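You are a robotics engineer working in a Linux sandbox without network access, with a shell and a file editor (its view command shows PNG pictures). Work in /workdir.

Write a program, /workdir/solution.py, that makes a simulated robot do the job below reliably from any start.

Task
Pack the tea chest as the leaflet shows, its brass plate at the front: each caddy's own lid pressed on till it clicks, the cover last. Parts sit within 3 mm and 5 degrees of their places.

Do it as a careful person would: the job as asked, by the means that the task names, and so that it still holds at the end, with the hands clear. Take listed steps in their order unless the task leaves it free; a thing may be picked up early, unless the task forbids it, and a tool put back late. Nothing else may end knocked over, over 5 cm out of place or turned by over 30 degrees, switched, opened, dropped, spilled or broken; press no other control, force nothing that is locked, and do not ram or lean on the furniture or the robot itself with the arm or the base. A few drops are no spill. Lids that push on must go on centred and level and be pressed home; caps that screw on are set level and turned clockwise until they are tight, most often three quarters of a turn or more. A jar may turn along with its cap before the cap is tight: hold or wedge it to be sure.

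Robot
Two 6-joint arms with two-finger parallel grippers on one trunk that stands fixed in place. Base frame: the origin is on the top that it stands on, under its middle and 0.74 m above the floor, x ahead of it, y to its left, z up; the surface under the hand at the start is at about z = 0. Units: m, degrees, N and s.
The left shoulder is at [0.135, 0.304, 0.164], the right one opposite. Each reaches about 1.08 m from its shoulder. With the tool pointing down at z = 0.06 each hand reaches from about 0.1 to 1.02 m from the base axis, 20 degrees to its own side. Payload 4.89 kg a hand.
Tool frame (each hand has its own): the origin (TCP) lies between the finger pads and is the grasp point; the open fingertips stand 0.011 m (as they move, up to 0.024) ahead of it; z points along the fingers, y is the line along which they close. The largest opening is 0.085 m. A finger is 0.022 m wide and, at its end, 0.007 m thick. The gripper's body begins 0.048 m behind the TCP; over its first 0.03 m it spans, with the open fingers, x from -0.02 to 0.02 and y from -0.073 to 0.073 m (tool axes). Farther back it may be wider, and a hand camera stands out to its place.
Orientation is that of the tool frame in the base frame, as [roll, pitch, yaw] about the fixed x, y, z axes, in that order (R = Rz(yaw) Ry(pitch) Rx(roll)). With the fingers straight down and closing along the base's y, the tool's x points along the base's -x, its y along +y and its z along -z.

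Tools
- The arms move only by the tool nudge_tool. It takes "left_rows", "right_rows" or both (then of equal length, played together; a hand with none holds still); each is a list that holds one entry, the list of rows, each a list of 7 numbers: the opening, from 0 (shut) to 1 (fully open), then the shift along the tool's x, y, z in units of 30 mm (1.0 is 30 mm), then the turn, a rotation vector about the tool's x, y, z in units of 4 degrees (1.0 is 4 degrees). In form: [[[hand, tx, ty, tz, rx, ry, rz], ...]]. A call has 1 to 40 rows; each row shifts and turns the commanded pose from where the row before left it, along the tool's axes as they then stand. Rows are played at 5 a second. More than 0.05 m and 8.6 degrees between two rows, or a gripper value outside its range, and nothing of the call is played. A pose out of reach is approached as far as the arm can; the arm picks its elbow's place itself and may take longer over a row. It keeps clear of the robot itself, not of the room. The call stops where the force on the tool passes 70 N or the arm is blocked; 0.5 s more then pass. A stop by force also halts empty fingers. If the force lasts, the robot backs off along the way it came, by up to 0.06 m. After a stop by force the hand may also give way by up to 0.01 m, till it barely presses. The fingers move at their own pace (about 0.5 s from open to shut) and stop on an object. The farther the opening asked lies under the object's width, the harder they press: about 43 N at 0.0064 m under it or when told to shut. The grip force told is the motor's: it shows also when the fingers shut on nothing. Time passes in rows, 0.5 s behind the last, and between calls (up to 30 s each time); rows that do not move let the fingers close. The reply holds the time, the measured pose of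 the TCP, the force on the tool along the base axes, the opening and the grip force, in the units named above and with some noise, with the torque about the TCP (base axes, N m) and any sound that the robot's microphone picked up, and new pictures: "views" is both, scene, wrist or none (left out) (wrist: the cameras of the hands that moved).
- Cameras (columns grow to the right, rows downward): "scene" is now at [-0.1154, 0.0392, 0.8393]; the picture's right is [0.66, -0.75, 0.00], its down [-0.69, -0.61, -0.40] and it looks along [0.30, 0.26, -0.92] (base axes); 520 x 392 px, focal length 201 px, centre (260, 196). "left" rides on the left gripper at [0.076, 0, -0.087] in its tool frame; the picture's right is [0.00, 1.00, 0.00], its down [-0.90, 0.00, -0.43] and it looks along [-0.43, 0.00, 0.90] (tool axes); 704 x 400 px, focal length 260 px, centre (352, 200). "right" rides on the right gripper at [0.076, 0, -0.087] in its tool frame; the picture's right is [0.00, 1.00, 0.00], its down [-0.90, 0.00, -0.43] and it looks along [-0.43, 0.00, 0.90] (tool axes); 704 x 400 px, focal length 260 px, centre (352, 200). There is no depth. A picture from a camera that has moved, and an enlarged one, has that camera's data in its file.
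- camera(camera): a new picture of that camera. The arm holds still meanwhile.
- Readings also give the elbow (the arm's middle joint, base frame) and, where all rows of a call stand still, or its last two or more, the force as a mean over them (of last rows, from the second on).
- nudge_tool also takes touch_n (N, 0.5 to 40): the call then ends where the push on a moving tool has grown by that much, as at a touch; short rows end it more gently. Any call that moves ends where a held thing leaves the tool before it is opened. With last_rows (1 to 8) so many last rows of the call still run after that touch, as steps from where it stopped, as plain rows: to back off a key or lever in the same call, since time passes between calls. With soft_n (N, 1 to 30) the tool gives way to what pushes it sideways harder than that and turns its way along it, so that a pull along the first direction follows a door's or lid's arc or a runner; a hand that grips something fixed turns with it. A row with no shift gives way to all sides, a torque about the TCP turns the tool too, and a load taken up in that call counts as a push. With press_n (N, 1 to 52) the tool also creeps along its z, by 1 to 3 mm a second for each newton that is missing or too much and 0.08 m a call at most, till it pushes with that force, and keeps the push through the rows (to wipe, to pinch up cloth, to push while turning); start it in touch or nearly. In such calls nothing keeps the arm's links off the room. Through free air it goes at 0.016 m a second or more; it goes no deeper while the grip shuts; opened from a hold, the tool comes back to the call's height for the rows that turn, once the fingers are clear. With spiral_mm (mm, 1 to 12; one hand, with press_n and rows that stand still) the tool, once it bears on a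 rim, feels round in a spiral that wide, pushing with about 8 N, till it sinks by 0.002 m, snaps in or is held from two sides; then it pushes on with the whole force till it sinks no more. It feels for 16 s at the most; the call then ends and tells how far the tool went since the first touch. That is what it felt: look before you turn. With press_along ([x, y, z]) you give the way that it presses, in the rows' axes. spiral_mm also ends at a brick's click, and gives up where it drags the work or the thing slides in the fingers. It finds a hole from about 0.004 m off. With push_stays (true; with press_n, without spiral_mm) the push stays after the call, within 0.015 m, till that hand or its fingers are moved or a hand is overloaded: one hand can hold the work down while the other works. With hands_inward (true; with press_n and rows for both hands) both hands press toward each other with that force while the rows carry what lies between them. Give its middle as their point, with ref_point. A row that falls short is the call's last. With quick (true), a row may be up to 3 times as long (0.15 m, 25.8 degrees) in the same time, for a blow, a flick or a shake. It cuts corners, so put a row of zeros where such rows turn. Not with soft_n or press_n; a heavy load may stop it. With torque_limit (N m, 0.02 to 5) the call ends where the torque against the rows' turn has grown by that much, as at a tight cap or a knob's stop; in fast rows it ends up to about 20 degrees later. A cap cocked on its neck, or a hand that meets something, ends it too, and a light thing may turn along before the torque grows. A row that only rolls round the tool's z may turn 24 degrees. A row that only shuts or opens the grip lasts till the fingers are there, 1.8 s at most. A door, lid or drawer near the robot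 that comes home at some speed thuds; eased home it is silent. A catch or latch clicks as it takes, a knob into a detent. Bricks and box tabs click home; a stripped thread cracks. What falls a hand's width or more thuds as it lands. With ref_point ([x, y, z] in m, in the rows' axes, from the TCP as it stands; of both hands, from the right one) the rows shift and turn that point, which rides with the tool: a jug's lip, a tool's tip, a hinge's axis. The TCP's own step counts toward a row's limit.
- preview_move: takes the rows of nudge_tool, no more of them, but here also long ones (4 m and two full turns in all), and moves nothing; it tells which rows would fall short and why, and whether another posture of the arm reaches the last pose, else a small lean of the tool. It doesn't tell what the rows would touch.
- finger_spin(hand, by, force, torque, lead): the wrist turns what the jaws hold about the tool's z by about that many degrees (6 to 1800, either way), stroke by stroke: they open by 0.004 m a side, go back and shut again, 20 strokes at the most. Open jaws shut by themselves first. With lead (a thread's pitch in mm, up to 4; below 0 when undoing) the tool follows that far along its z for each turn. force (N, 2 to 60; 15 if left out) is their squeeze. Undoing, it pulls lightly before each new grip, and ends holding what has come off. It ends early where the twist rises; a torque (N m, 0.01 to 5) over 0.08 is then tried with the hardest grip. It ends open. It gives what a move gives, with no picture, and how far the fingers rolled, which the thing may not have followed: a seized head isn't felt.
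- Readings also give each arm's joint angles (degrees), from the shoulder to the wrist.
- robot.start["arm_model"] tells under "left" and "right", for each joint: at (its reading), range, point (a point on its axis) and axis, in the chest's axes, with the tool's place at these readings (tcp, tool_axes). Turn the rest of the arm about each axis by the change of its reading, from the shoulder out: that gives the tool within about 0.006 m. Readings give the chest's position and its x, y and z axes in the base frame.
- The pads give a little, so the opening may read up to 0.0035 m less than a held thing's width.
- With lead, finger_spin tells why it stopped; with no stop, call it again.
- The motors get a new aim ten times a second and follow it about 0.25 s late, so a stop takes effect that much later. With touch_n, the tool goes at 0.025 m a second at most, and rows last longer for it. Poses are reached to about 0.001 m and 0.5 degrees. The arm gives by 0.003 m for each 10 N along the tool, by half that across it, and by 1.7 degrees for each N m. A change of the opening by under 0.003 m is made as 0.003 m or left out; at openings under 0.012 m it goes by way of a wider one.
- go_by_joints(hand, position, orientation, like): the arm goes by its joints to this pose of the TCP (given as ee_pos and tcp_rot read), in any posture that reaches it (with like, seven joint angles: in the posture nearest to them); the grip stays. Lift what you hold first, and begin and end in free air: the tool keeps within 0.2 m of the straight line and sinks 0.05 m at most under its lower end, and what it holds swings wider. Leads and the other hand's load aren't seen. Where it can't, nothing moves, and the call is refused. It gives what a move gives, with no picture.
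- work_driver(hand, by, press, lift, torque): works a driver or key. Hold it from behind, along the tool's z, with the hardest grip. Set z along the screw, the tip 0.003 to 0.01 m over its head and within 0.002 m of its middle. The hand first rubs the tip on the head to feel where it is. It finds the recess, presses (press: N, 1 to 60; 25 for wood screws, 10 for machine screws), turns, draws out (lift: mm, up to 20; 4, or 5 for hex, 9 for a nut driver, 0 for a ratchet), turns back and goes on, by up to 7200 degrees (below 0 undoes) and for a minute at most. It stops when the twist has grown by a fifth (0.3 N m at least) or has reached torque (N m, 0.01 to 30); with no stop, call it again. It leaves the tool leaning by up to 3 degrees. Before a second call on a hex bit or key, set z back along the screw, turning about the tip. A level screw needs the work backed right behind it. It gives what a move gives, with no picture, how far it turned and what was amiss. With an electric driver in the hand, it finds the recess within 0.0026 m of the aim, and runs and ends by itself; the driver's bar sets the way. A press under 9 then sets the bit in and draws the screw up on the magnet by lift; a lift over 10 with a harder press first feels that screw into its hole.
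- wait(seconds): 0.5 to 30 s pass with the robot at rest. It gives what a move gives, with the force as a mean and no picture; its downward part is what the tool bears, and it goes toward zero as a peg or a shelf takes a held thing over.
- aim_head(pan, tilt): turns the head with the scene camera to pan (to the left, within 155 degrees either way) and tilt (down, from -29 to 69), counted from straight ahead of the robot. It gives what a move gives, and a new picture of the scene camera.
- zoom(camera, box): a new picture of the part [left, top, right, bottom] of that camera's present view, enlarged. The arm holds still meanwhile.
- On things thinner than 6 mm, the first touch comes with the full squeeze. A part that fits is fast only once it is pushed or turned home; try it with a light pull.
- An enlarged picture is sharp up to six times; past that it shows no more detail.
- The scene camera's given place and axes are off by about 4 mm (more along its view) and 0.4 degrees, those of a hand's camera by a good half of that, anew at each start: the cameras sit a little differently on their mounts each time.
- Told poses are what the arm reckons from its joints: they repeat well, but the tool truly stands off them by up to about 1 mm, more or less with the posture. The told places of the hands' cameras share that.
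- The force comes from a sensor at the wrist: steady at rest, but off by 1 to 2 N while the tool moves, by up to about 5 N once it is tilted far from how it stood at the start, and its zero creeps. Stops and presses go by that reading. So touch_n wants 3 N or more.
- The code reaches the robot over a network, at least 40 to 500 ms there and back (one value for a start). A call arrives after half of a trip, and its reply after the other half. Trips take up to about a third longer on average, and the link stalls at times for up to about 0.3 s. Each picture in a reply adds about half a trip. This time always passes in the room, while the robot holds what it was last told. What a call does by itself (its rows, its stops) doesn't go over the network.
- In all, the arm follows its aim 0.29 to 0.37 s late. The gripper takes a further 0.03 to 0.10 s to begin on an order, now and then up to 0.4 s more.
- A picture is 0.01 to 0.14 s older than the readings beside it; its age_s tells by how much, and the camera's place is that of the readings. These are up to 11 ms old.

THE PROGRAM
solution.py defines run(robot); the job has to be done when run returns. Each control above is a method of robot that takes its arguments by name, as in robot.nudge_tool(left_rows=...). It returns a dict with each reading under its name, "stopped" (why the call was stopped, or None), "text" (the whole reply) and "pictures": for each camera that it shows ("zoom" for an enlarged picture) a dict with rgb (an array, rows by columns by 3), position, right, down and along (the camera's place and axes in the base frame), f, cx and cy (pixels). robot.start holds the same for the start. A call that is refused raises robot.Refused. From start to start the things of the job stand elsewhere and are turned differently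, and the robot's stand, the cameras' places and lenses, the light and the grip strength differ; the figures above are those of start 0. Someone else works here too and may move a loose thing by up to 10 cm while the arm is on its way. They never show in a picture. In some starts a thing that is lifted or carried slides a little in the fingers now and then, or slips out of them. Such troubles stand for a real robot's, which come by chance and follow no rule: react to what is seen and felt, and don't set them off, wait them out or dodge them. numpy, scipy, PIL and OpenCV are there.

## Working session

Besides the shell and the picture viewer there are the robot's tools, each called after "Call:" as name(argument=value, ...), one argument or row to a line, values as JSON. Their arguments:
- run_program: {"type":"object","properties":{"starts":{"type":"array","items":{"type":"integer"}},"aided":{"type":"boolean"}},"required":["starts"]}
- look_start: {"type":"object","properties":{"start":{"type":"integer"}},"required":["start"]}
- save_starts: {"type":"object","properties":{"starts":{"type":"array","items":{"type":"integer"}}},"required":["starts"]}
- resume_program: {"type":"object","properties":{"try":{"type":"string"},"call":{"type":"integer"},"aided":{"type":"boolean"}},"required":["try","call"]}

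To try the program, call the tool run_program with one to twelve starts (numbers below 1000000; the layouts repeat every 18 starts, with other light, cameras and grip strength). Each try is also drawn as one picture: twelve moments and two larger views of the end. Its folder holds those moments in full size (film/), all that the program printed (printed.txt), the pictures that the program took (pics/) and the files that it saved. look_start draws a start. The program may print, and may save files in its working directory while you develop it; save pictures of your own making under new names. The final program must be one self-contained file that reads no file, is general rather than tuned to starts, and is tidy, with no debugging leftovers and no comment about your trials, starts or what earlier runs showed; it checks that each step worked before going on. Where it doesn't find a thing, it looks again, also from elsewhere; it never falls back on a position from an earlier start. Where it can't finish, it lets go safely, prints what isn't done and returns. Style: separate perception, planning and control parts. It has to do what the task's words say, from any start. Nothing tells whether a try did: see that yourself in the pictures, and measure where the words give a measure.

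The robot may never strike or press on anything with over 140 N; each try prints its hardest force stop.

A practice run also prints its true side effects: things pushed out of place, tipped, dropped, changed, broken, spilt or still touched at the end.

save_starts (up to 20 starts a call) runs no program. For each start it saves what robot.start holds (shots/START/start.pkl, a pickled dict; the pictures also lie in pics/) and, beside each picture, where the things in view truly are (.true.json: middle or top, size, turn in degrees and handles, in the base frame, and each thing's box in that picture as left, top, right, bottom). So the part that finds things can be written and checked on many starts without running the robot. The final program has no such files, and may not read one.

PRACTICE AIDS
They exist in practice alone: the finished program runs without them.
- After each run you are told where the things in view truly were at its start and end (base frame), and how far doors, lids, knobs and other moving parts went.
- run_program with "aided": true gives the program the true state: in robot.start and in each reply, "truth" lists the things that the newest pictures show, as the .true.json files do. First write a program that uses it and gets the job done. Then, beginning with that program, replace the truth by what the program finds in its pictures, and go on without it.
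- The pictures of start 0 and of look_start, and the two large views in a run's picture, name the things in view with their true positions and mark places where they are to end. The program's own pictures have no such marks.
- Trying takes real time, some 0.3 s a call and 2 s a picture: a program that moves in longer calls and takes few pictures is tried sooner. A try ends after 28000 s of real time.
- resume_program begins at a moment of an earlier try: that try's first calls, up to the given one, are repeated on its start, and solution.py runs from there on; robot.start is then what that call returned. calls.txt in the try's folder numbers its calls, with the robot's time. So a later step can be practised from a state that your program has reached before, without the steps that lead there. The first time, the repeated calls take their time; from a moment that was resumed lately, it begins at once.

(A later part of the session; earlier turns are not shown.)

```bash
cd /workdir; cat src/40_perception.py src/45_finding.py | cut -c1-200
```

```text
# ---------------------------------------------------------------- perception: pictures

class View:
    """One picture and the camera that took it."""

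    def __init__(self, picture, hand, mount_error):
        axes = np.column_stack([picture["right"], picture["down"], picture["along"]])
        self.told_pose = pose(picture["position"], Rotation.from_matrix(axes).as_matrix())
        self.pose = self.told_pose @ twist(mount_error)
        self.hand = hand
        self.f = picture["f"]
        self.centre = np.array([picture["cx"], picture["cy"]]) - 0.5
        self.size = np.array(picture["rgb"].shape[1::-1])
        self.image = cv2.GaussianBlur(picture["rgb"].astype(np.float32), (0, 0), 0.8)
        self.contrast = contrast_of(self.image)
        self.table_colour = np.median(self.image[::4, ::4], axis=(0, 1))

    @property
    def eye(self):
        return self.pose[:3, 3]

    def project(self, points, camera=None):
        seen = apply(inv(self.pose if camera is None else camera), points)
        return seen[..., :2] / np.maximum(seen[..., 2:], 1e-3) * self.f + self.centre

    def holds(self, pixels):
        return ((pixels > 2) & (pixels < self.size - 3)).all(axis=-1)

    def frames(self, points):
        return self.holds(self.project(points))

    def shows(self, points, things=()):
        """Which points lie in the picture with neither the hand nor these things before them."""
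        shown = self.frames(points)
        for thing in (self.hand, *things):
            into_own = inv(thing.pose)
            eye, own = apply(into_own, self.eye), apply(into_own, points)
            for solid in thing.kind.solids:
                shown &= ~solid.hides(eye, own)
        return shown

    def colours(self, points):
        return sample(self.image, self.project(points))


def sample(image, pixels):
    """The image at these pixels, which may be a list or a grid."""
    grid = pixels.reshape(-1, pixels.shape[-2], 2).astype(np.float32)
    values = cv2.remap(image, grid, None, cv2.INTER_LINEAR, borderMode=cv2.BORDER_REPLICATE)
    return values.reshape(*pixels.shape[:-1], -1)


def distance_from(marked):
    """How many pixels each pixel lies from the nearest marked one."""
    return cv2.distanceTransform(np.uint8(~marked), cv2.DIST_L2, 3).clip(0, 99)


def contrast_of(image):
    """Each colour's slope along the columns and along the rows, relative to its brightness."""
    brightness = cv2.GaussianBlur(image, (0, 0), 4) + 20
    return [cv2.Sobel(image, cv2.CV_32F, dx, 1 - dx, scale=1 / 8) / brightness for dx in (1, 0)]


# ---------------------------------------------------------------- perception: fitting outlines

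FAINT_EDGE = 0.012      # contrast per pixel of an edge that counts by half


class Outline:
    """A thing's visible outline, and the picture's edges within some reach across it."""

    def __init__(self, view, thing, others, reach):
        self.view = view
        points, directions, inward, shade = thing.kind.outline(apply(inv(thing.pose), view.eye))
        shown = view.shows(apply(thing.pose, points), others)
        self.points, shade = points[shown], shade[shown]
        if not shown.any():
            return

        def image_step(steps):
            return view.project(apply(thing.pose, self.points + MM * steps[shown])) - self.pixels

        self.pixels = view.project(apply(thing.pose, self.points))
        along = unit(image_step(directions))
        self.normals = along[:, ::-1] * (1, -1)
        self.normals *= np.where((self.normals * image_step(inward)).sum(axis=1) < 0, -1, 1)[:, None]
        self.pixel_size = norm(apply(thing.pose, self.points) - view.eye, axis=1) / view.f
        self.half = int(np.clip(reach / self.pixel_size.min() + 2, 3, 60))

        spots = self.pixels[:, None] + np.arange(-self.half, self.half + 1)[:, None] * self.normals[:, None]
        slopes = np.mean([[sample(slope, spots + aside * along[:, None]) for slope in view.contrast]
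                          for aside in (-1.5, 0, 1.5)], axis=0)
        across, lengthwise = [np.einsum("inkc,ni->nkc", slopes, way) for way in (self.normals, along)]
        self.strength = np.where(shade[:, None] == 0, norm(across, axis=-1) / np.sqrt(3),
                                 shade[:, None] * across.mean(axis=-1))
        clean = np.maximum(self.strength - 1.5 * norm(lengthwise, axis=-1) / np.sqrt(3), 0)
        crest = self.strength >= maximum_filter1d(self.strength, 3, axis=1)
        self.edges = crest * clean ** 2 / (clean ** 2 + FAINT_EDGE ** 2)
        self.edges[:, [0, -1]] = 0

    def offsets(self, thing_pose, camera=None):
        """How far each point moves across the outline, in pixels, with the thing at another pose."""
        moved = self.view.project(apply(thing_pose, self.points), camera)
        return ((moved - self.pixels) * self.normals).sum(axis=1)

    def nearest_edges(self):
        """For each point the offset of its likeliest edge, and how much that edge counts."""
        steps = np.arange(-self.half, self.half + 1)
        liking = self.edges * np.sqrt(np.abs(self.strength)) * np.exp(-(steps / self.half) ** 2)
        rows, best = np.arange(len(self.points)), np.clip(liking.argmax(axis=1), 1, 2 * self.half - 1)
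        before, peak, after = [self.strength[rows, best + k] for k in (-1, 0, 1)]
        between = np.clip((after - before) / (2 * np.maximum(2 * peak - before - after, 1e-6)), -1, 1)
        return steps[best] + between, self.edges[rows, best]


def looseness(x=0, y=0, z=0, roll=0, pitch=0, yaw=0):
    """How far a pose may be off, in mm and degrees, along and about its own axes."""
    return np.r_[np.array([x, y, z]) * MM, np.radians([roll, pitch, yaw])]


def damped(misses):
    """Misses in pixels, scaled so that the large ones of stray edges count little."""
    return 0.7 * np.sign(misses) * np.sqrt(np.log1p((misses / 0.7) ** 2))


def fit(views, thing, loose, others=(), pivot=None):
    """The thing moved so that its outline lies on the pictures' edges, or None if out of sight.

    It moves along and about the axes of the pivot (its own, if none is given).
    """
    pivot = thing.pose if pivot is None else pivot
    in_pivot, free = inv(pivot) @ thing.pose, np.flatnonzero(loose)

    def moved(amounts):
        return pivot @ twist(np.eye(6)[:, free] @ amounts * loose) @ in_pivot

    def outlines_at(amounts, reach):
        outlines = [Outline(view, thing.at(moved(amounts)), others, reach) for view in views]
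        return [outline for outline in outlines if len(outline.points) >= 12]

    def offsets_at(amounts):
        return np.concatenate([outline.offsets(moved(amounts)) for outline in outlines])

    extent = max(norm(apply(in_pivot, solid.corners()), axis=1).max() for solid in thing.kind.solids)
    outlines = outlines_at(np.zeros(len(free)), 2.5 * np.hypot(loose[:3].max(), extent * loose[3:].max()))
    if not outlines:
        return None
    amounts = best_overlay(outlines, np.column_stack([offsets_at(step / 10) * 10 for step in np.eye(len(free))]))
    for reach in (1.0 * MM, 0.5 * MM):
        outlines = outlines_at(amounts, reach)
        if not outlines:
            return None
        offsets, weights = np.hstack([outline.nearest_edges() for outline in outlines])
        amounts = least_squares(lambda a: np.r_[damped(weights * (offsets_at(a) - offsets)), 0.5 * a], amounts).x
    leeway = 0.8 + 0.4 * MM / np.concatenate([outline.pixel_size for outline in outlines])
    agreeing = weights * (np.abs(offsets_at(amounts) - offsets) < leeway)
    return replace(thing, pose=moved(amounts), support=float(agreeing.mean()))


def best_of(fitted):
    """The best supported of some fitted things, or None."""
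    return max(filter(None, fitted), key=lambda thing: thing.support, default=None)


def edge_on(eye, thing):
    """Whether an eye sees next to nothing of the face of a divider or of the brass plate."""
    behind = apply(inv(thing.pose), eye)[0] - thing.kind.middle[0]
    return abs(behind) < 0.035 if thing.kind in DIVIDERS else thing.kind is PLATE and behind > -0.045


def fit_held(view, thing, tool):
    """A held thing where it truly sits between the fingers, or None if it is not there.

    It is taken to have slid, or also swung, only if that explains the picture clearly better.
    A divider that is seen edge-on shows too little for that.
    """
    pads, spin = tool @ pose((0, 0, 0.012)), 1 if thing.kind is COVER else 0
    held, to_beat = None, 0.4
    for freedom in ((1.2, 0.8, 0, 0, 0), (2, 0.8, 2.5, 0, 0), (2, 0.8, 2.5, 0, 2.5), (4, 0.8, 4, 0, 7)):
        fitted = fit([view], thing, looseness(*freedom, spin), pivot=pads)
        if fitted and fitted.support > to_beat:
            held, to_beat = fitted, 1 if edge_on(view.eye, thing) else fitted.support + 0.12
    return held


def best_overlay(outlines, leverage):
    """The amounts of each free move that put most of the outlines on edges, by narrowing trials."""
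    half = max(outline.half for outline in outlines)
    edges = np.vstack([np.pad(outline.edges, ((0, 0), (half - outline.half,) * 2)) for outline in outlines])
    chance = np.random.default_rng(0)
    rows, best = np.arange(len(edges)), np.zeros(leverage.shape[1])
    typical = np.median(norm(leverage, axis=1))
    for width in (1.0, 0.5, 0.25, 0.12):
        slack = 2 * round(0.15 * width * typical) + 3
        reward = uniform_filter1d(maximum_filter1d(edges, slack, axis=1), 3, axis=1)
        trials = np.vstack([best, best + width * chance.standard_normal((250 * len(best), len(best)))])
        columns = np.clip(np.rint(trials @ leverage.T).astype(int) + half, 0, 2 * half)
        best = trials[np.argmax(reward[rows, columns].mean(axis=1) - 0.004 * (trials ** 2).sum(axis=1))]
    return best


def mount_error_from(views, chest, others):
    """How a hand's camera sits off its told place, from pictures of the chest with the hand turned."""
    loose = np.r_[looseness(2, 2, 2, 0.3, 0.3, 0.3), looseness(10, 10, 0.01, 0.01, 0.01, 3)]
    guesses = [chest.at(shifted(chest.pose, dz=dz * MM)) for dz in range(-6, 10, 3)]
    fitted = [best_of(fit([view], guess, looseness(4, 4, 1.5, yaw=1.5), others) for guess in guesses) for view in views]
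    outlines = [Outline(view, found, others, 0.7 * MM) for view, found in zip(views, fitted)
                if found and found.support > 0.7]
    if len(outlines) < 2:
        return None
    edges = [outline.nearest_edges() for outline in outlines]

    def misses(amounts):
        error, shift = np.split(amounts * loose, 2)
        return np.concatenate([2 * amounts] + [
            weights * (outline.offsets(chest.pose @ twist(shift), outline.view.told_pose @ twist(error))
                       - offsets) for outline, (offsets, weights) in zip(outlines, edges)])

    rough = least_squares(misses, np.zeros(12)).x
    error, shift = np.split(least_squares(misses, rough, loss="soft_l1", f_scale=0.7).x * loose, 2)
    return error, chest.at(chest.pose @ twist(shift))


# ---------------------------------------------------------------- perception: finding things

def rectangle(half_x, half_y, middle=0.0):
    """Points round a rectangle and its normals there, as complex numbers, from half sizes in mm."""
    xs, ys = np.arange(-half_x, half_x, 1.0), np.arange(-half_y, half_y, 1.0)
    points = np.r_[xs + 1j * half_y, xs - 1j * half_y, half_x + 1j * ys, -half_x + 1j * ys]
    return middle + points * MM, np.r_[np.full(2 * len(xs), 1j), np.ones(2 * len(ys))]


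def circle(radius):
    normals = np.exp(2j * np.pi * np.arange(160) / 160)
    return normals * radius * MM, normals


# What each kind shows from above: the height of that figure, the figure, and a cell size for it.
TOP_FIGURES = {
    CHEST: (0.042, [rectangle(60, 89)], 2 * MM),
    COVER: (0.051, [rectangle(66, 95), rectangle(50, 79)], 2 * MM),
    FULL_RACK: (0.048, [rectangle(2, 55, x) for x in RACK_SLOTS], 1.5 * MM),
    CADDY: (0.060, [circle(21)], 1.2 * MM),
    LID: (0.015, [circle(24)], 1.2 * MM),
}


def edge_directions(view, z, cell):
    """The picture laid flat at a height: its corner, and each cell's edge at twice its angle."""
    eye = view.eye
    corners = np.array(list(product(*zip((0, 0), view.size))))
    rays = np.column_stack([(corners - view.centre) / view.f, np.ones(4)]) @ view.pose[:3, :3].T
    spread = rays[:, :2] / np.maximum(-rays[:, 2:], 1e-3) * (eye[2] - z)
    low, high = [eye[:2] + np.clip(end, -0.45, 0.45) for end in (spread.min(axis=0), spread.max(axis=0))]
    xs, ys = np.meshgrid(*[np.arange(a, b, cell) for a, b in zip(low, high)], indexing="ij")
    points = np.stack([xs, ys, np.full_like(xs, z)], axis=-1)
    smooth = cv2.GaussianBlur(view.image, (0, 0), 0.5 * cell * view.f / (eye[2] - z))
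    along_y, along_x = contrast_of(sample(smooth, view.project(points)))
    slope = along_x + 1j * along_y
    power = (np.abs(slope) ** 2).mean(axis=-1) + (1.5 * FAINT_EDGE) ** 2
    return low, (slope ** 2).mean(axis=-1) / power * view.frames(points)


def sightings(view, kind, most):
    """The likeliest rough poses of a kind's top figure in a picture."""
    z, figures, cell = TOP_FIGURES[kind]
    points, normals = [np.concatenate(column) for column in zip(*figures)]
    low, directions = edge_directions(view, z, cell)
    shape = [cv2.getOptimalDFTSize(n + int(np.abs(points).max() / cell)) for n in directions.shape]
    spectrum = fft2(directions, shape)
    yaws = [0] if kind in ROUND else np.arange(-90, 90, 3)
    scores = []
    for yaw in yaws:
        spin, stencil = np.exp(1j * np.radians(yaw)), np.zeros(shape, np.complex64)
        cells = np.round(points * spin / cell)
        np.add.at(stencil, (cells.real.astype(int), cells.imag.astype(int)), (normals * spin) ** 2)
        match = ifft2(spectrum * fft2(stencil).conj()).real / len(points)
        scores.append(match[:directions.shape[0], :directions.shape[1]])
    score, which = np.max(scores, axis=0), np.argmax(scores, axis=0)
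    peaks = np.argwhere((score == maximum_filter(score, int(0.03 / cell))) & (score > 0.3))
    peaks = sorted(peaks, key=lambda peak: -score[tuple(peak)])[:most]
    return [Thing(kind, upright(*(low + peak * cell), 0, yaws[which[tuple(peak)]])) for peak in peaks]


def find_all(view, kind, others=()):
    """Every thing of a kind that stands on the table in a picture, the best seen first."""
    loose = looseness(2, 2, yaw=0 if kind in ROUND else 1.5)
    fitted = [fit([view], guess, loose, others) for guess in sightings(view, kind, 14 if kind in ROUND else 3)]
    return sorted((thing for thing in fitted if thing and looks_like(view, thing)),
                  key=lambda thing: -thing.support)


# ---------------------------------------------------------------- perception: looks

# A tint is redness, blueness and lightness, measured against the table's.
TINT_AXES = np.array([[1, -1, 0], [-0.5, -0.5, 1], [0.2, 0.2, 0.2]])
PAINTS = {"red": (0.95, -0.28, -0.22), "green": (-0.86, 0.06, -0.2), "blue": (-0.66, 1.23, -0.15),
          "yellow": (0.05, -1.07, 0.0), "white": (-0.11, 0.32, 0.0), "black": (-0.12, 0.4, -0.52)}
PALE_WOOD, DARK_WOOD = (0.04, -0.08, 0.0), (0.25, 0.1, -0.35)
SHEEN = np.array([-0.03, 0.1, -0.07])       # what any glossy paint fades to
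WORST_MISFIT = 0.35
PAINTED_SPOTS = {LID: ring(0.012, 0.015, 24),
                 CADDY: np.vstack([ring(0.0229, 0.05, 96), ring(0.024, 0.047, 48)])}


def tint_of(view, colours):
    return np.log((colours + 10) / (view.table_colour + 10)) @ TINT_AXES.T


def tints(view, thing, points, others=()):
    """The tints at those of a thing's points that are in sight."""
    points = apply(thing.pose, points)
    return tint_of(view, view.colours(points)[view.shows(points, [thing, *others])])


def tint(view, thing, points):
    seen = tints(view, thing, points)
    return np.median(seen, axis=0) if len(seen) else np.full(3, np.nan)


def grain(view, thing, z):
    """How speckled a round thing's top is: tea leaves are, paint is not."""
    rings = [apply(thing.pose, ring(radius * MM, z, 90)) for radius in (9, 11, 13, 15, 17)]
    grey = view.colours(np.array(rings)).mean(axis=-1)
    return np.abs(grey - np.roll(grey, 4, axis=1)).mean() / (grey.mean() + 10)


LEAST_SUPPORT = {CHEST: 0.55, FULL_RACK: 0.6, RACK: 0.55, LONG: 0.5, SHORT: 0.5, CADDY: 0.6, LID: 0.7, COVER: 0.68}


def looks_like(view, thing):
    """Whether a fitted outline also has the looks of its kind."""
    if thing.support < LEAST_SUPPORT[thing.kind]:
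        return False
    if thing.kind is CADDY:
        return grain(view, thing, 0.058) > 0.06
    if thing.kind is LID:
        stands_out = norm(tint(view, thing, PAINTED_SPOTS[LID]) - tint(view, thing, ring(0.034, 0, 36)))
        return grain(view, thing, 0.015) < 0.05 and stands_out > 0.25
    if thing.kind is FULL_RACK:
        plate = [(x, y, 0.004) for x in (-0.053, -0.024, -0.016, 0.016, 0.024, 0.053)
                 for y in np.linspace(-0.035, 0.035, 8)]
        _, blueness, lightness = tints(view, thing, plate).T
        return ((blueness > 0.2) & (lightness < -0.1)).sum() > 0.75 * len(blueness)
    return True


def covered_by(view, points):
    """The pixels within the hull of these points."""
    hull = cv2.convexHull(np.int32(view.project(points).clip(-5000, 5000)))
    return cv2.fillConvexPoly(np.zeros(view.size[::-1], np.uint8), hull, 1) > 0


def footprint(thing):
    return thing.points * (1, 1, 0)


def is_bare(view, patch, known):
    """Whether a picture shows nothing but table and known things on a patch."""
    if not view.shows(footprint(patch)).all():
        return False
    explained = np.any([covered_by(view, thing.points) for thing in known], axis=0)
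    table = covered_by(view, footprint(patch)) & (distance_from(explained) > 16)
    return (norm(view.contrast, axis=0).mean(axis=-1)[table].max(initial=0) < 0.055
            and np.abs(tint_of(view, view.image[table])[:, :2]).max(initial=0) < 0.4)


def tint_misfits(seen, paints, faintest):
    """How badly paints explain tints, if they may have faded to some share of their strength."""
    seen, paints = np.minimum(seen, (np.inf, np.inf, 0)) - SHEEN, np.array(paints) - SHEEN
    strengths = np.clip((paints * seen).sum(axis=-1) / (paints ** 2).sum(axis=-1), faintest, 1.1)
    return np.nan_to_num(norm(seen - strengths[..., None] * paints, axis=-1), nan=WORST_MISFIT)


def is_painted(view, colours, paint):
    """Which colours may be those of a paint, in the light or in the shade."""
    misfits = [tint_misfits(tint_of(view, colours) + (0, 0, shade), paint, 0.4) for shade in (0, 0.33)]
    return np.minimum(*misfits) < 0.15 + 0.2 * norm(paint)


def colour_misfits(view, thing):
    """How badly each paint explains a caddy's or a lid's tint. From afar a thin rim looks faded."""
    faintest = 0.2 if norm(view.eye - thing.place) / view.f > 0.6 * MM else 0.8
    return tint_misfits(tint(view, thing, PAINTED_SPOTS[thing.kind]), list(PAINTS.values()), faintest)


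def paint_of(name):
    plain = {"rack": PAINTS["black"], "cover": DARK_WOOD}
    return PAINTS.get(name.split()[0], plain.get(name, PALE_WOOD))


def paint_misfit(name, thing):
    return thing.misfits[list(PAINTS).index(name.split()[0])] if thing.kind in ROUND else 0


def shows_plate(view, chest):
    """Whether the chest's front is, at some height, much yellower in its middle than beside it."""
    def blueness(start, z):
        ys = start + np.arange(0, 0.02, 0.002)
        return tint(view, chest, [(-0.0665, y, z) for y in (*ys, *-ys)])[1]

    return any(blueness(0.036, z) - blueness(0, z) > 0.2 for z in np.arange(0.004, 0.032, 0.002))


# The centred lines of print on a label: their height, half their width in degrees, and how much
# each counts. The blank strips lie between and beside them.
PRINT_LINES = ((0.034, 29, 1.0), (0.026, 42, 0.4), (0.0195, 12, 1.0))
BLANK_STRIPS = (0.0375, 0.0305, 0.0222, 0.016)


def label_yaw(view, caddy, others):
    """The caddy's turn as its label tells it, or None if no print is in sight."""
    toward_eye = np.degrees(np.arctan2(*(view.eye - caddy.place)[1::-1]))
    angles = np.arange(-60, 61)

    def strip(z):
        spots = np.radians(toward_eye + angles)
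        return caddy.place + np.column_stack([0.024 * np.cos(spots), 0.024 * np.sin(spots), z + 0 * spots])

    def lightness(z):
        return np.log(np.mean([view.colours(strip(z + dz * MM)) for dz in (-0.5, 0, 0.5)], axis=(0, 2)) + 5)

    blanks = [lightness(z) for z in BLANK_STRIPS]
    middles, score = np.arange(-100, 101), 0
    for (z, half_width, weight), above, below in zip(PRINT_LINES, blanks, blanks[1:]):
        ink = maximum_filter1d((above + below) / 2 - lightness(z), 5) / np.cos(np.radians(angles))
        evidence = (np.clip(ink / 0.08, 0, 1) - 0.5) * view.shows(strip(z), others)
        within = np.clip(half_width + 2 - np.abs(angles - middles[:, None]), -3, 3) / 6 + 0.5
        score = score + weight * within @ (evidence * np.cos(np.radians(angles)))
    return toward_eye + 180 + middles[score.argmax()] if score.max() > 3 else None


# ---------------------------------------------------------------- perception: telling things apart

class Census:
    """Gathers sightings from picture after picture, and puts the wanted names to them."""
    KINDS = {"chest": CHEST, "rack": FULL_RACK, "cover": COVER, "caddy": CADDY, "lid": LID}

    def __init__(self, names, known):
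        self.wanted = {name: self.KINDS[name.split()[-1]] for name in names}
        self.known = known
        self.groups = []

    def add(self, view):
        for kind in set(self.wanted.values()):
            for thing in find_all(view, kind, self.known):
                if any(other.kind is kind and apart(other.pose, thing.pose) < 0.015 for other in self.known):
                    continue
                thing.misfits = colour_misfits(view, thing) if kind in ROUND else np.zeros(len(PAINTS))
                same = [group for group in self.groups
                        if group[0].kind is kind and apart(group[0].pose, thing.pose) < 0.015]
                if not same:
                    self.groups.append([])
                (same or self.groups)[-1].append(thing)

    def identify(self):
        """The best sighting for each name that has a fitting one."""
        def misfit(name, thing, group):
            if thing.kind is not self.wanted[name]:
                return WORST_MISFIT
            return min(paint_misfit(name, thing) - 0.02 * sum(seen.support for seen in group), WORST_MISFIT)

        names = list(self.wanted)
        things = [replace(max(group, key=lambda seen: seen.support),
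                          misfits=np.mean([seen.misfits for seen in group], axis=0)) for group in self.groups]
        costs = np.array([[misfit(name, *pair) for pair in zip(things, self.groups)] for name in names])
        return {names[row]: things[column]
                for row, column in zip(*linear_sum_assignment(costs)) if costs[row, column] < WORST_MISFIT}


def renamed_by_paint(things):
    """The same names and things, paired so that the paints fit best on the whole."""
    names, candidates = list(things), list(things.values())
    _, order = linear_sum_assignment([[paint_misfit(name, thing) for thing in candidates] for name in names])
    return {name: candidates[index] for name, index in zip(names, order)}


def dividers_in_rack(view, others):
    """The rack, its long divider, and the short ones from the nearer on; None if they are not all seen."""
    for full in find_all(view, FULL_RACK, others)[:1]:
        rack = Thing(RACK, full.pose)
        slots = [full.pose @ upright(x, 0, 0.004) for x in RACK_SLOTS]
        choices = []
        for long_slot in slots:
            in_order = sorted(slots, key=lambda slot: apart(slot, long_slot))
            guesses = [Thing(kind, slot) for kind, slot in zip((LONG, SHORT, SHORT), in_order)]
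            choices.append([fit([view], guess, looseness(1, 3), [*others, rack, *(g for g in guesses if g is not guess)])
                            for guess in guesses])
        whole = [dividers for dividers in choices if all(dividers)]
        if whole:
            return rack, *max(whole, key=lambda dividers: sum(divider.support for divider in dividers))
    return None
```

```bash
cd /workdir; cat src/46_fallen.py | cut -c1-200; cat dev/hook.py dev/hook_drop.py dev/mkdrop.sh dev/build.sh dev/lg.sh dev/sub.py | cut -c1-200
```

```text
# ---------------------------------------------------------------- perception: things in any attitude

SLANTS = 24     # a picture's edges are sorted by so many directions of their normals


def slant_of(normals):
    """The number of an image direction, which is given as a complex number."""
    return np.rint(np.angle(normals) * SLANTS / (2 * np.pi)).astype(int) % SLANTS


class EdgeMap:
    """The sharp edges in a picture that border on a paint and belong to no known thing."""

    def __init__(self, view, paint, known):
        self.view = view
        slope = view.contrast[0] + 1j * view.contrast[1]
        power, doubled = (np.abs(slope) ** 2).mean(axis=-1), (slope ** 2).mean(axis=-1)
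        self.normals = np.exp(0.5j * np.angle(gaussian_filter(doubled, 1)))
        pixels = np.moveaxis(np.indices(power.shape)[::-1], 0, -1)
        across = np.stack([self.normals.real, self.normals.imag], axis=-1)
        crest = power >= np.maximum(*[sample(power, pixels + side * across)[..., 0] for side in (-1, 1)])
        sharp = power > 1.3 * gaussian_filter(power, 2.5) + 1.5 * FAINT_EDGE ** 2
        straight = np.abs(gaussian_filter(doubled, 2.5)) > 0.6 * gaussian_filter(power, 2.5)
        inward = [np.where(crest & sharp & straight & is_painted(view, sample(view.image, pixels + 2.5 * side * across), paint),
                           slant_of(side * self.normals), np.nan) for side in (-1, 1)]
        explained = self.outlines_of(known)
        self.distances = np.array([
            distance_from((np.abs(wrap(np.array(inward) - slant, SLANTS)) <= 1).any(axis=0)
                          & (distance_from(np.abs(wrap(explained - slant, SLANTS / 2)) <= 2) > 2.5))
            for slant in range(SLANTS)])

    def outlines_of(self, things):
        """The slant of these things' outlines, at the pixels where they run."""
        slants = np.full(self.normals.shape, np.nan)
        for thing in things:
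            outline = Outline(self.view, thing, [other for other in things if other is not thing], 0)
            if len(outline.points):
                slants[self.cells(outline.pixels)] = slant_of(outline.normals @ (1, 1j))
        return slants

    def cells(self, pixels):
        """Rows and columns."""
        return tuple(np.moveaxis(np.clip(np.rint(pixels), 0, self.view.size - 1).astype(int), -1, 0)[::-1])

    def planes(self, points):
        """The normals of the planes through the eye in which the edges seen at these points lie."""
        normals = self.normals[self.cells(self.view.project(points))] * self.on_edge(points)
        along = np.column_stack([-normals.imag, normals.real, 0 * normals.real]) @ self.view.pose[:3, :3].T
        return unit(np.cross(points - self.view.eye, along))

    def on_edge(self, points):
        pixels = self.view.project(points)
        return self.view.holds(pixels) & (self.distances.min(axis=0) <= 1)[self.cells(pixels)]

    def overlap(self, kind, middles, axes, blur):
        """For each of many poses, the share of a kind's outline that lies on edges."""
        camera = self.view.pose
        axes, middles = camera[:3, :3].T @ axes, apply(inv(camera), middles)
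        ways, points, directions = outline_table(kind)
        nearest = np.argmin(np.einsum("ni,nij->nj", middles, axes) @ ways.T, axis=1)
        points, directions = [column[nearest] @ axes.transpose(0, 2, 1) for column in (points, directions)]
        rays = (points + middles[:, None]) / (points[..., 2:] + middles[:, None, 2:])
        normals = (directions - directions[..., 2:] * rays) @ (1j, -1, 0)
        pixels = rays[..., :2] * self.view.f + self.view.centre
        nearness = 1 / (1 + (self.distances[(slant_of(normals), *self.cells(pixels))] / blur) ** 2)
        return np.mean(np.minimum(np.abs(normals), 1) * np.where(self.view.holds(pixels), nearness, 0.25), axis=1)


@lru_cache
def outline_table(kind):
    """Ways toward an eye, and for each some points of the outline, counted from the middle, with
    the direction in which it runs clockwise there."""
    ways, table = unit(np.random.default_rng(0).standard_normal((300, 3))), []
    for eye in kind.middle + 0.3 * ways:
        points, directions, inward, _ = kind.outline(eye)
        sense = np.sign((np.cross(directions, inward) * (points - eye)).sum(axis=1, keepdims=True))
        table.append(np.array([points - kind.middle, sense * directions])[:, np.linspace(0, len(points) - 1, 30).astype(int)])
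    return ways, *np.swapaxes(table, 0, 1)


def edges_in_space(maps, spot, radius, chance):
    """Points near a spot, with their directions, where all pictures that frame them agree on an edge."""
    points = chance.uniform((-radius, -radius, 0), (radius, radius, 0.12), (1500000, 3)) + (*spot[:2], 0)
    for edge_map in maps:
        points = points[edge_map.on_edge(points) | ~edge_map.view.frames(points)]
    points = points[np.sum([edge_map.view.frames(points) for edge_map in maps], axis=0) > 1]
    _, spreads, directions = np.linalg.svd(np.stack([edge_map.planes(points) for edge_map in maps], axis=1))
    agreed = (spreads[:, 1] > 0.1) & (spreads[:, 2:] < 0.1).all(axis=1)
    return points[agreed], directions[agreed, 2]


def clearance_near(spot, known):
    """A quick function that tells how far points lie from the table and the known things."""
    cell, corner, size = 3 * MM, np.r_[spot[:2] - 0.3, -0.018], np.array([200, 200, 50])
    points = corner + cell * np.indices(size).reshape(3, -1).T
    grid = points[:, 2].copy()
    for thing in known:
        near = norm(points - thing.middle, axis=1) < thing.kind.radius + 0.01
        grid[near] = np.minimum(grid[near], distance_to([thing], points[near]))
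    return lambda asked: grid[np.ravel_multi_index(np.rint((asked - corner) / cell).astype(int).T, size, "clip").T]


def axes_along(directions, chance):
    """Axes whose x runs along each direction, rolled at random."""
    sideways = unit(np.cross(directions, chance.standard_normal(directions.shape)))
    return np.stack([directions, sideways, np.cross(directions, sideways)], axis=-1)


def rough_poses(maps, kind, spot, radius, known):
    """Poses near a spot in which a kind rests on something with its outline on edges, the likeliest first."""
    chance = np.random.default_rng(0)
    anchors, bearings = edges_in_space(maps, spot, radius + kind.radius, chance)
    if not len(anchors):
        return
    clearance = clearance_near(spot, known)
    hull = kind.points[::1 + len(kind.points) // 60] - kind.middle

    def scores(middles, axes, blur):
        gaps = clearance(middles[:, None] + hull @ axes.transpose(0, 2, 1)).min(axis=1)
        return (np.mean([edge_map.overlap(kind, middles, axes, blur) for edge_map in maps], axis=0)
                - 20 * np.clip(np.abs(gaps) - 0.003, 0, 0.015))

    points, directions = [column.reshape(-1, 3) for column in outline_table(kind)[1:]]
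    there, own = chance.integers(len(anchors), size=80000), chance.integers(len(points), size=80000)
    axes = axes_along(bearings[there], chance) @ axes_along(directions[own], chance).transpose(0, 2, 1)
    middles = anchors[there] - np.einsum("nij,nj->ni", axes, points[own])
    ranked = np.argsort(-scores(middles, axes, 4))[:4000]
    best = ranked[np.unique(np.rint(middles[ranked] / (7 * MM)), axis=0, return_index=True)[1]]
    best = ranked[np.isin(ranked, best)][:700]
    middles, axes = middles[best], axes[best]
    for width in np.geomspace(4, 0.7, 70):
        shifts, turns = width * MM * chance.standard_normal((2, *middles.shape))
        tried = middles + 0.5 * shifts, Rotation.from_rotvec(0.7 * turns / kind.radius).as_matrix() @ axes
        better = scores(*tried, 1 + width) > scores(middles, axes, 1 + width)
        middles[better], axes[better] = tried[0][better], tried[1][better]
    taken = []
    for index in np.argsort(-scores(middles, axes, 1.7)):
        thing = Thing(kind, pose(middles[index], axes[index]) @ pose(-kind.middle))
        if room(thing, known) > -0.004 and all(distance_to([other], thing.points).max() > 0.006 for other in taken):
            taken.append(thing)
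            yield thing


def fit_freely(views, thing, others):
    """The thing fitted to pictures from several sides, free to shift and to turn any way."""
    angle = np.degrees(2 * MM / thing.kind.radius)
    roll, spin = angle * (2 if thing.kind in DIVIDERS else 1), 0 if thing.kind in ROUND else angle
    return fit(views, thing, looseness(1.5, 1.5, 1.5, angle, roll, spin), others, thing.pose @ pose(thing.kind.middle))


def fit_level(views, thing, others):
    """The thing fitted as lying on one of its sides, or None if it is tilted too far for that."""
    axes = thing.pose[:3, :3]
    if thing.kind in ROUND:
        axes = axes @ turn("z", np.degrees(np.arctan2(axes[2, 1], axes[2, 0])))
    steepest = np.argmax(np.abs(axes[2]))
    if abs(axes[2, steepest]) < 0.95:
        return None
    righting, _ = Rotation.align_vectors([(0, 0, np.sign(axes[2, steepest]))], [axes[:, steepest]])
    guess = thing.at(pose(thing.middle, righting.as_matrix() @ axes) @ pose(-thing.kind.middle))
    foot = guess.points[:, 2].min()
    on_table = foot < 0.003
    guess = guess.at(shifted(guess.pose, dz=-foot * on_table))
    spin = 0 if thing.kind in ROUND and steepest == 2 else np.degrees(1.5 * MM / thing.kind.radius)
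    return fit(views, guess, looseness(2, 2, 0 if on_table else 2, yaw=spin), others, pose(guess.middle))


SLOT_SPOTS = {LONG: list(product((-0.029, 0.029), np.arange(0.026, 0.042, 0.003))),
              SHORT: list(product((0,), np.arange(0.004, 0.02, 0.003)))}


def turned_over(thing):
    middle = pose(thing.kind.middle)
    return thing.at(thing.pose @ middle @ pose(axes=turn("y", 180)) @ inv(middle))


def shows_top(view, thing, others):
    """How plainly a picture shows what marks a thing's top from its foot, from 0 to 1."""
    way = unit(apply(inv(thing.pose), view.eye) - thing.kind.middle)

    def lightness(points):
        return np.sort(np.nan_to_num(tints(view, thing, points, others)[:, 2]))

    if thing.kind in DIVIDERS:
        marks = [[tints(view, thing, [(0.002 * np.sign(way[0]), y + aside, z)], others) for aside in (0, -0.006, 0.006)]
                 for y, z in SLOT_SPOTS[thing.kind]]
        contrasts = [min(norm(slot - left), norm(slot - right)) for slot, left, right in marks
                     if len(slot) and len(left) and len(right)]
        return min(np.sum(contrasts) / len(marks) / 0.08, 1)
    if thing.kind is CADDY and way[2] > 0.4:
        return float(grain(view, thing, 0.058) > 0.055)
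    if thing.kind is LID and way[2] < -0.4:
        wall, floor = lightness(ring(0.0205, 0, 48)), lightness(ring(0.006, 0, 12))
        return float(len(floor) > 0 and np.median(floor) - wall[:12].mean() > 0.1)
    return 0.0


def has_paint(views, thing, paint):
    """Whether no other paint explains a caddy's or a lid's tint better, whichever way up it is."""
    seen = np.vstack([tints(view, way, PAINTED_SPOTS[thing.kind]) for view in views for way in (thing, turned_over(thing))])
    return len(seen) > 0 and tint_misfits(np.median(seen, axis=0), [paint, *PAINTS.values()], 0.5).argmin() == 0


def shows_wood(views, divider, known):
    """Whether a good part of a divider's face is in sight, and looks like its wood on the whole."""
    ys = np.linspace(-0.93, 0.93, 12) * divider.kind.points[:, 1].max()
    faces = apply(divider.pose, list(product((-0.002, 0.002), ys, (0.006, 0.022, 0.038))))
    wooden = [is_painted(view, view.colours(faces), PALE_WOOD)[view.shows(faces, [divider, *known])]
              for view in views if not edge_on(view.eye, divider)]
    return max(map(np.sum, wooden), default=0) > 0.2 * len(faces) and np.concatenate(wooden).mean() > 0.6


def find_anyhow(views, lost, paint, radius, known):
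    """A thing near where it was, in whatever attitude, from pictures taken from several sides; or None."""
    maps = [EdgeMap(view, paint, known) for view in views]

    def is_possible(thing):
        distances = distance_to(known, thing.points)
        return (min(distances.min(), thing.points[:, 2].min()) > -0.003 and np.percentile(distances, 70) > 0.0025
                and (thing.kind not in ROUND or has_paint(views, thing, paint))
                and (thing.kind not in DIVIDERS or shows_wood(views, thing, known)))

    def merit(thing):
        overlaps = [edges.overlap(thing.kind, thing.middle[None], thing.pose[None, :3, :3], 1.7) for edges in maps]
        tells = [shows_top(view, thing, known) - shows_top(view, turned_over(thing), known) for view in views]
        return (thing.support + np.mean(overlaps) + 0.15 * np.mean(tells)
                + 0.06 * thing.lies_level + 0.02 * thing.stands)

    guesses = [lost, *islice(rough_poses(maps, lost.kind, lost.middle, radius, known), 12)]
    if lost.kind in TOP_FIGURES:
        guesses += [thing for thing in find_all(views[0], lost.kind, known) if apart(thing.pose, lost.pose) < radius]
    fitted = [fitting(views, way, known) for guess in guesses for way in (guess, turned_over(guess))
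              for fitting in (fit_freely, fit_level)]
    best = max(filter(is_possible, filter(None, fitted)), key=merit, default=None)
    return replace(lost, pose=best.pose, support=best.support) if best and merit(best) > 1.0 else None


# ======== dev hook ========
import pickle as _pk, traceback as _tb, time as _time
np.set_printoptions(precision=1, suppress=True, linewidth=200)
_LOG = open('log.txt', 'w'); _S = dict(t=0, n=0, pics=0, truth=None, job=None); _SHOTS = []; _T = {}; _TMAX = 2400
def _log(*a):
    print(f"[{_S['n']} {_S['t']:.0f}s]", *a, file=_LOG, flush=True)
class _Robot:
    def __init__(s, r): s.r = r; s.start = r.start; s.Refused = r.Refused
    def __getattr__(s, name):
        f = getattr(s.r, name)
        def call(**k):
            if _S['t'] > _TMAX: print('TIME CAP'); raise SystemError
            t0, s0 = _time.time(), _S['t']; r = f(**k); _S['n'] += 1; _S['t'] = r.get('time') or _S['t']
            a = _T.setdefault(name + ('/short' if name == 'nudge_tool' and _S['t'] - s0 < 2.6 else ''), [0, 0, 0]); a[0] += 1; a[1] += _time.time() - t0; a[2] += _S['t'] - s0
            if r.get('pictures'): _S['truth'] = r.get('truth'); _S['pics'] += 1; _S['rgb'] = list(r['pictures'].values())[0]['rgb']
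            if name == 'preview_move' and 'every row' not in r['text']: _log('   preview', list(k)[0][:1], r['text'][r['text'].find('(row'):][:70])
            if r.get('stopped') or r.get('heard'): _log('   stopped', str(r.get('stopped'))[:110], 'heard', r.get('heard'), 'gap', r.get('left_finger_gap'), r.get('right_finger_gap'))
            return r
        return call
def _p(T): return f"({T[0,3]*1000:.1f},{T[1,3]*1000:.1f},{T[2,3]*1000:.1f} y{yaw_of(T):.1f} t{min(tilt_of(T),180-tilt_of(T)):.1f})"
def _err(t):
    key = {'chest': 'tea chest', 'caddy': 'tea caddy', 'lid': 'caddy lid'}.get(t.kind.name, t.kind.name)
    c = [q for q in _S['truth'] or [] if key in q['name']]
    if not c: return ''
    q = min(c, key=lambda q: norm(q['centre'] - t.middle))
    return f"err{(t.middle - q['centre']) * 1000} dyaw {wrap(yaw_of(t.pose) - q['yaw'] - 90, 360 if t.kind is CADDY else 180):.1f} TILT {q['tilt']} {q['name'].split()[0]}"
_fit = fit
def fit(view, thing, loose, others=(), pivot=None):
    import sys
    r = _fit(view, thing, loose, others, pivot); who = sys._getframe(1).f_code.co_name
    if who not in ('<listcomp>', '<genexpr>', 'find_all', 'dividers_in_rack', 'fit_freely', 'fit_level') and (len(view) == 1 or not r or r.support < .6):
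        _log(f"  fit#{len(_SHOTS)-1}", who, thing.kind.name, r and f"{r.support:.2f} {_p(r.pose)} moved{(r.middle - thing.middle) * 1000} {_err(r)}")
        _SHOTS[-1]['fits'].append((thing.kind.name, thing.pose, loose, pivot, r and r.pose, [(o.kind.name, o.pose) for o in others]))
    return r
_fa = find_anyhow
def find_anyhow(views, lost, paint, radius, known):
    r = _fa(views, lost, paint, radius, known)
    _log('  ANYHOW', lost.kind.name, radius, 'round', np.round(lost.middle * 1000), r and f"s{r.support:.2f} at {r.middle * 1000} tilt {tilt_of(r.pose):.0f} {_err(r)}")
    _SHOTS[-1]['anyhow'] = (len(views), lost.kind.name, lost.pose, paint, radius, [(o.kind.name, o.pose) for o in known], r and r.pose)
    return r
_picture = Arm.picture
def _pic(s, box):
    v = _picture(s, box)
    _SHOTS.append(dict(jpg=cv2.imencode('.jpg', _S['rgb'][..., ::-1], [cv2.IMWRITE_JPEG_QUALITY, 97, cv2.IMWRITE_JPEG_SAMPLING_FACTOR, cv2.IMWRITE_JPEG_SAMPLING_FACTOR_444])[1] if len(_SHOTS) < 230 el
                       things={n: (t.kind.name, t.pose) for n, t in _S['job'].things.items()}))
    _log(f" picture#{len(_SHOTS)-1}", s.side, _p(s.tool), f"f{v.f:.0f}")
    return v
Arm.picture = _pic
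_follow = Arm.follow
def _f(s, poses, **k):
    r = _follow(s, poses, **k)
    if poses and (len(poses) > 1 and poses[-1] is poses[-2] or k): _log('      at', _p(s.tool), 'aim', poses[-1][:3, 3] * 1000, 'F', s.force, 'M', np.round(s.torque * 100), *k.values())
    return r
Arm.follow = _f
def _wrap(name):
    f = getattr(Job, name)
    def g(s, *a, **k):
        _log(name, *[getattr(x, 'name', None) or getattr(x, 'side', None) or (x if isinstance(x, str) else '') for x in a])
        try: r = f(s, *a, **k)
        except Setback as e: _log('SETBACK', name, e); raise
        m = r if name in ('plan', 'plan_relay') else None
        while m:
            _log('  ->', m.arm.side, 'pick', _p(m.carry.pick), 'drop', _p(m.carry.drop), 'w', m.carry.grip.width, 'open', round(m.carry.grip.opening, 3), 'G' * m.carry.grip.grounded, 'righting', round
            m = m.onward
        if name == 'grasp': _log('  gap', a[0].arm.gap)
        if name in ('set_down', 'offset_from_seat'): _log('  =>', name, r and round(r * 1000, 1))
        if name == 'read_label': _log('  label', r, _err(s.things[a[1]]))
        return r
    setattr(Job, name, g)
for _n in ('search', 'examine', 'plan', 'plan_to_table', 'locate', 'mislay', 'grasp', 'read_label', 'bring_over', 'check_seated', 'offset_from_seat', 'set_down', 'put_down', 'plan_relay', 'hand_over',
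    if hasattr(Job, _n): _wrap(_n)
_init = Job.__init__
def _i(s, robot): _S['job'] = s; _init(s, robot)
Job.__init__ = _i
_run = run
def run(robot):
    t0 = _time.time()
    try: _run(_Robot(robot))
    except SystemError: pass
    except Exception: _log(_tb.format_exc()); print(_tb.format_exc()[-200:])
    finally:
        _pk.dump(_SHOTS, open('log.pkl', 'wb'))
        _log({k: [round(x) for x in v] for k, v in _T.items()}); _log('END', sorted(_S['job'].home), f"real {_time.time()-t0:.0f} cpu {_time.process_time():.0f}")
        print(len(_S['job'].home), 'done', f"real {_time.time()-t0:.0f} cpu {_time.process_time():.0f} sim {_S['t']:.0f} calls {_S['n']} pics {_S['pics']}")


# ======== induced drops ========
_install = Job.install; _over = Job.bring_over; _DROPPED = set(); _rng = None
def _bring(job):
    global _rng
    _rng = _rng or np.random.default_rng(int(abs(job.things['chest'].place[0]) * 1e7))
    m = job.move; arm = m.arm; kind = m.carry.thing.kind
    key = m.name if m.base not in (None, 'rack') else None
    if key and key not in _DROPPED and not _DROPPED.add(key) and _rng.random() < _P.get(kind, 0) and len(_GONE) < _MOST:
        _GONE.append(key)
        up = at_height(arm.aim, m.carry.height)
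        poses = [at_height(arm.aim, z) for z in np.linspace(arm.aim[2, 3], m.carry.height, 4)[1:]] + [t for leg in arm.reach.route(up, at_height(m.carry.drop, m.carry.height + .015), m.carry.height) f
        k = int(min(_rng.geometric(.2), len(poses))); poses = (poses + [poses[-1]] * 2)[:k + 2]
        rows = arm.rows(poses); rr = list(rows.values())[0][0]
        for r in rr[k:]: r[0] = (m.carry.grip.width + 0.008) / 0.085
        arm.read(arm.robot.nudge_tool(**rows)); arm.aim, arm.aim_known = arm.tool, False
        _log('DROP', m.name, k, 'of', len(poses)); print('DROP', m.name)
        arm.set_opening(0)
        raise Setback('induced drop')
    _over(job)
_GONE = []
Job.bring_over = _bring
def _inst(job, part):
    if part.kind not in _ONLY: raise SystemError
    _install(job, part)
Job.install = _inst
#!/bin/bash
cd /workdir; dev/build.sh dev; cat dev/hook_drop.py >> solution.py; echo "$1" >> solution.py; python3 -m py_compile solution.py
#!/bin/bash
cd /workdir; cat src/*.py > solution.py; [ "$1" = dev ] && cat dev/hook.py >> solution.py; python3 -m py_compile solution.py && wc -l solution.py
#!/bin/bash
# dev/lg.sh RUN [from-call] [lines]
grep -v "^\[[0-9]* [0-9]*s\]       at\|picture#\|SETBACK install\|\] install\|\] locate\|\] mislay\|\] examine\|\] grasp\|\] bring_over\|\] set_down\|\] check_seated\|\] offset_from\|\] plan \|preview
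P,F,L,C,J,K,G,S=['/workdir/src/'+n+'.py' for n in ('40_perception','45_finding','50_planning','60_control','70_job','30_kit','10_geometry','20_shapes')]
def sub(f,a,b):
    s=open(f).read(); assert s.count(a)==1,(f,s.count(a),a); open(f,'w').write(s.replace(a,b))
```

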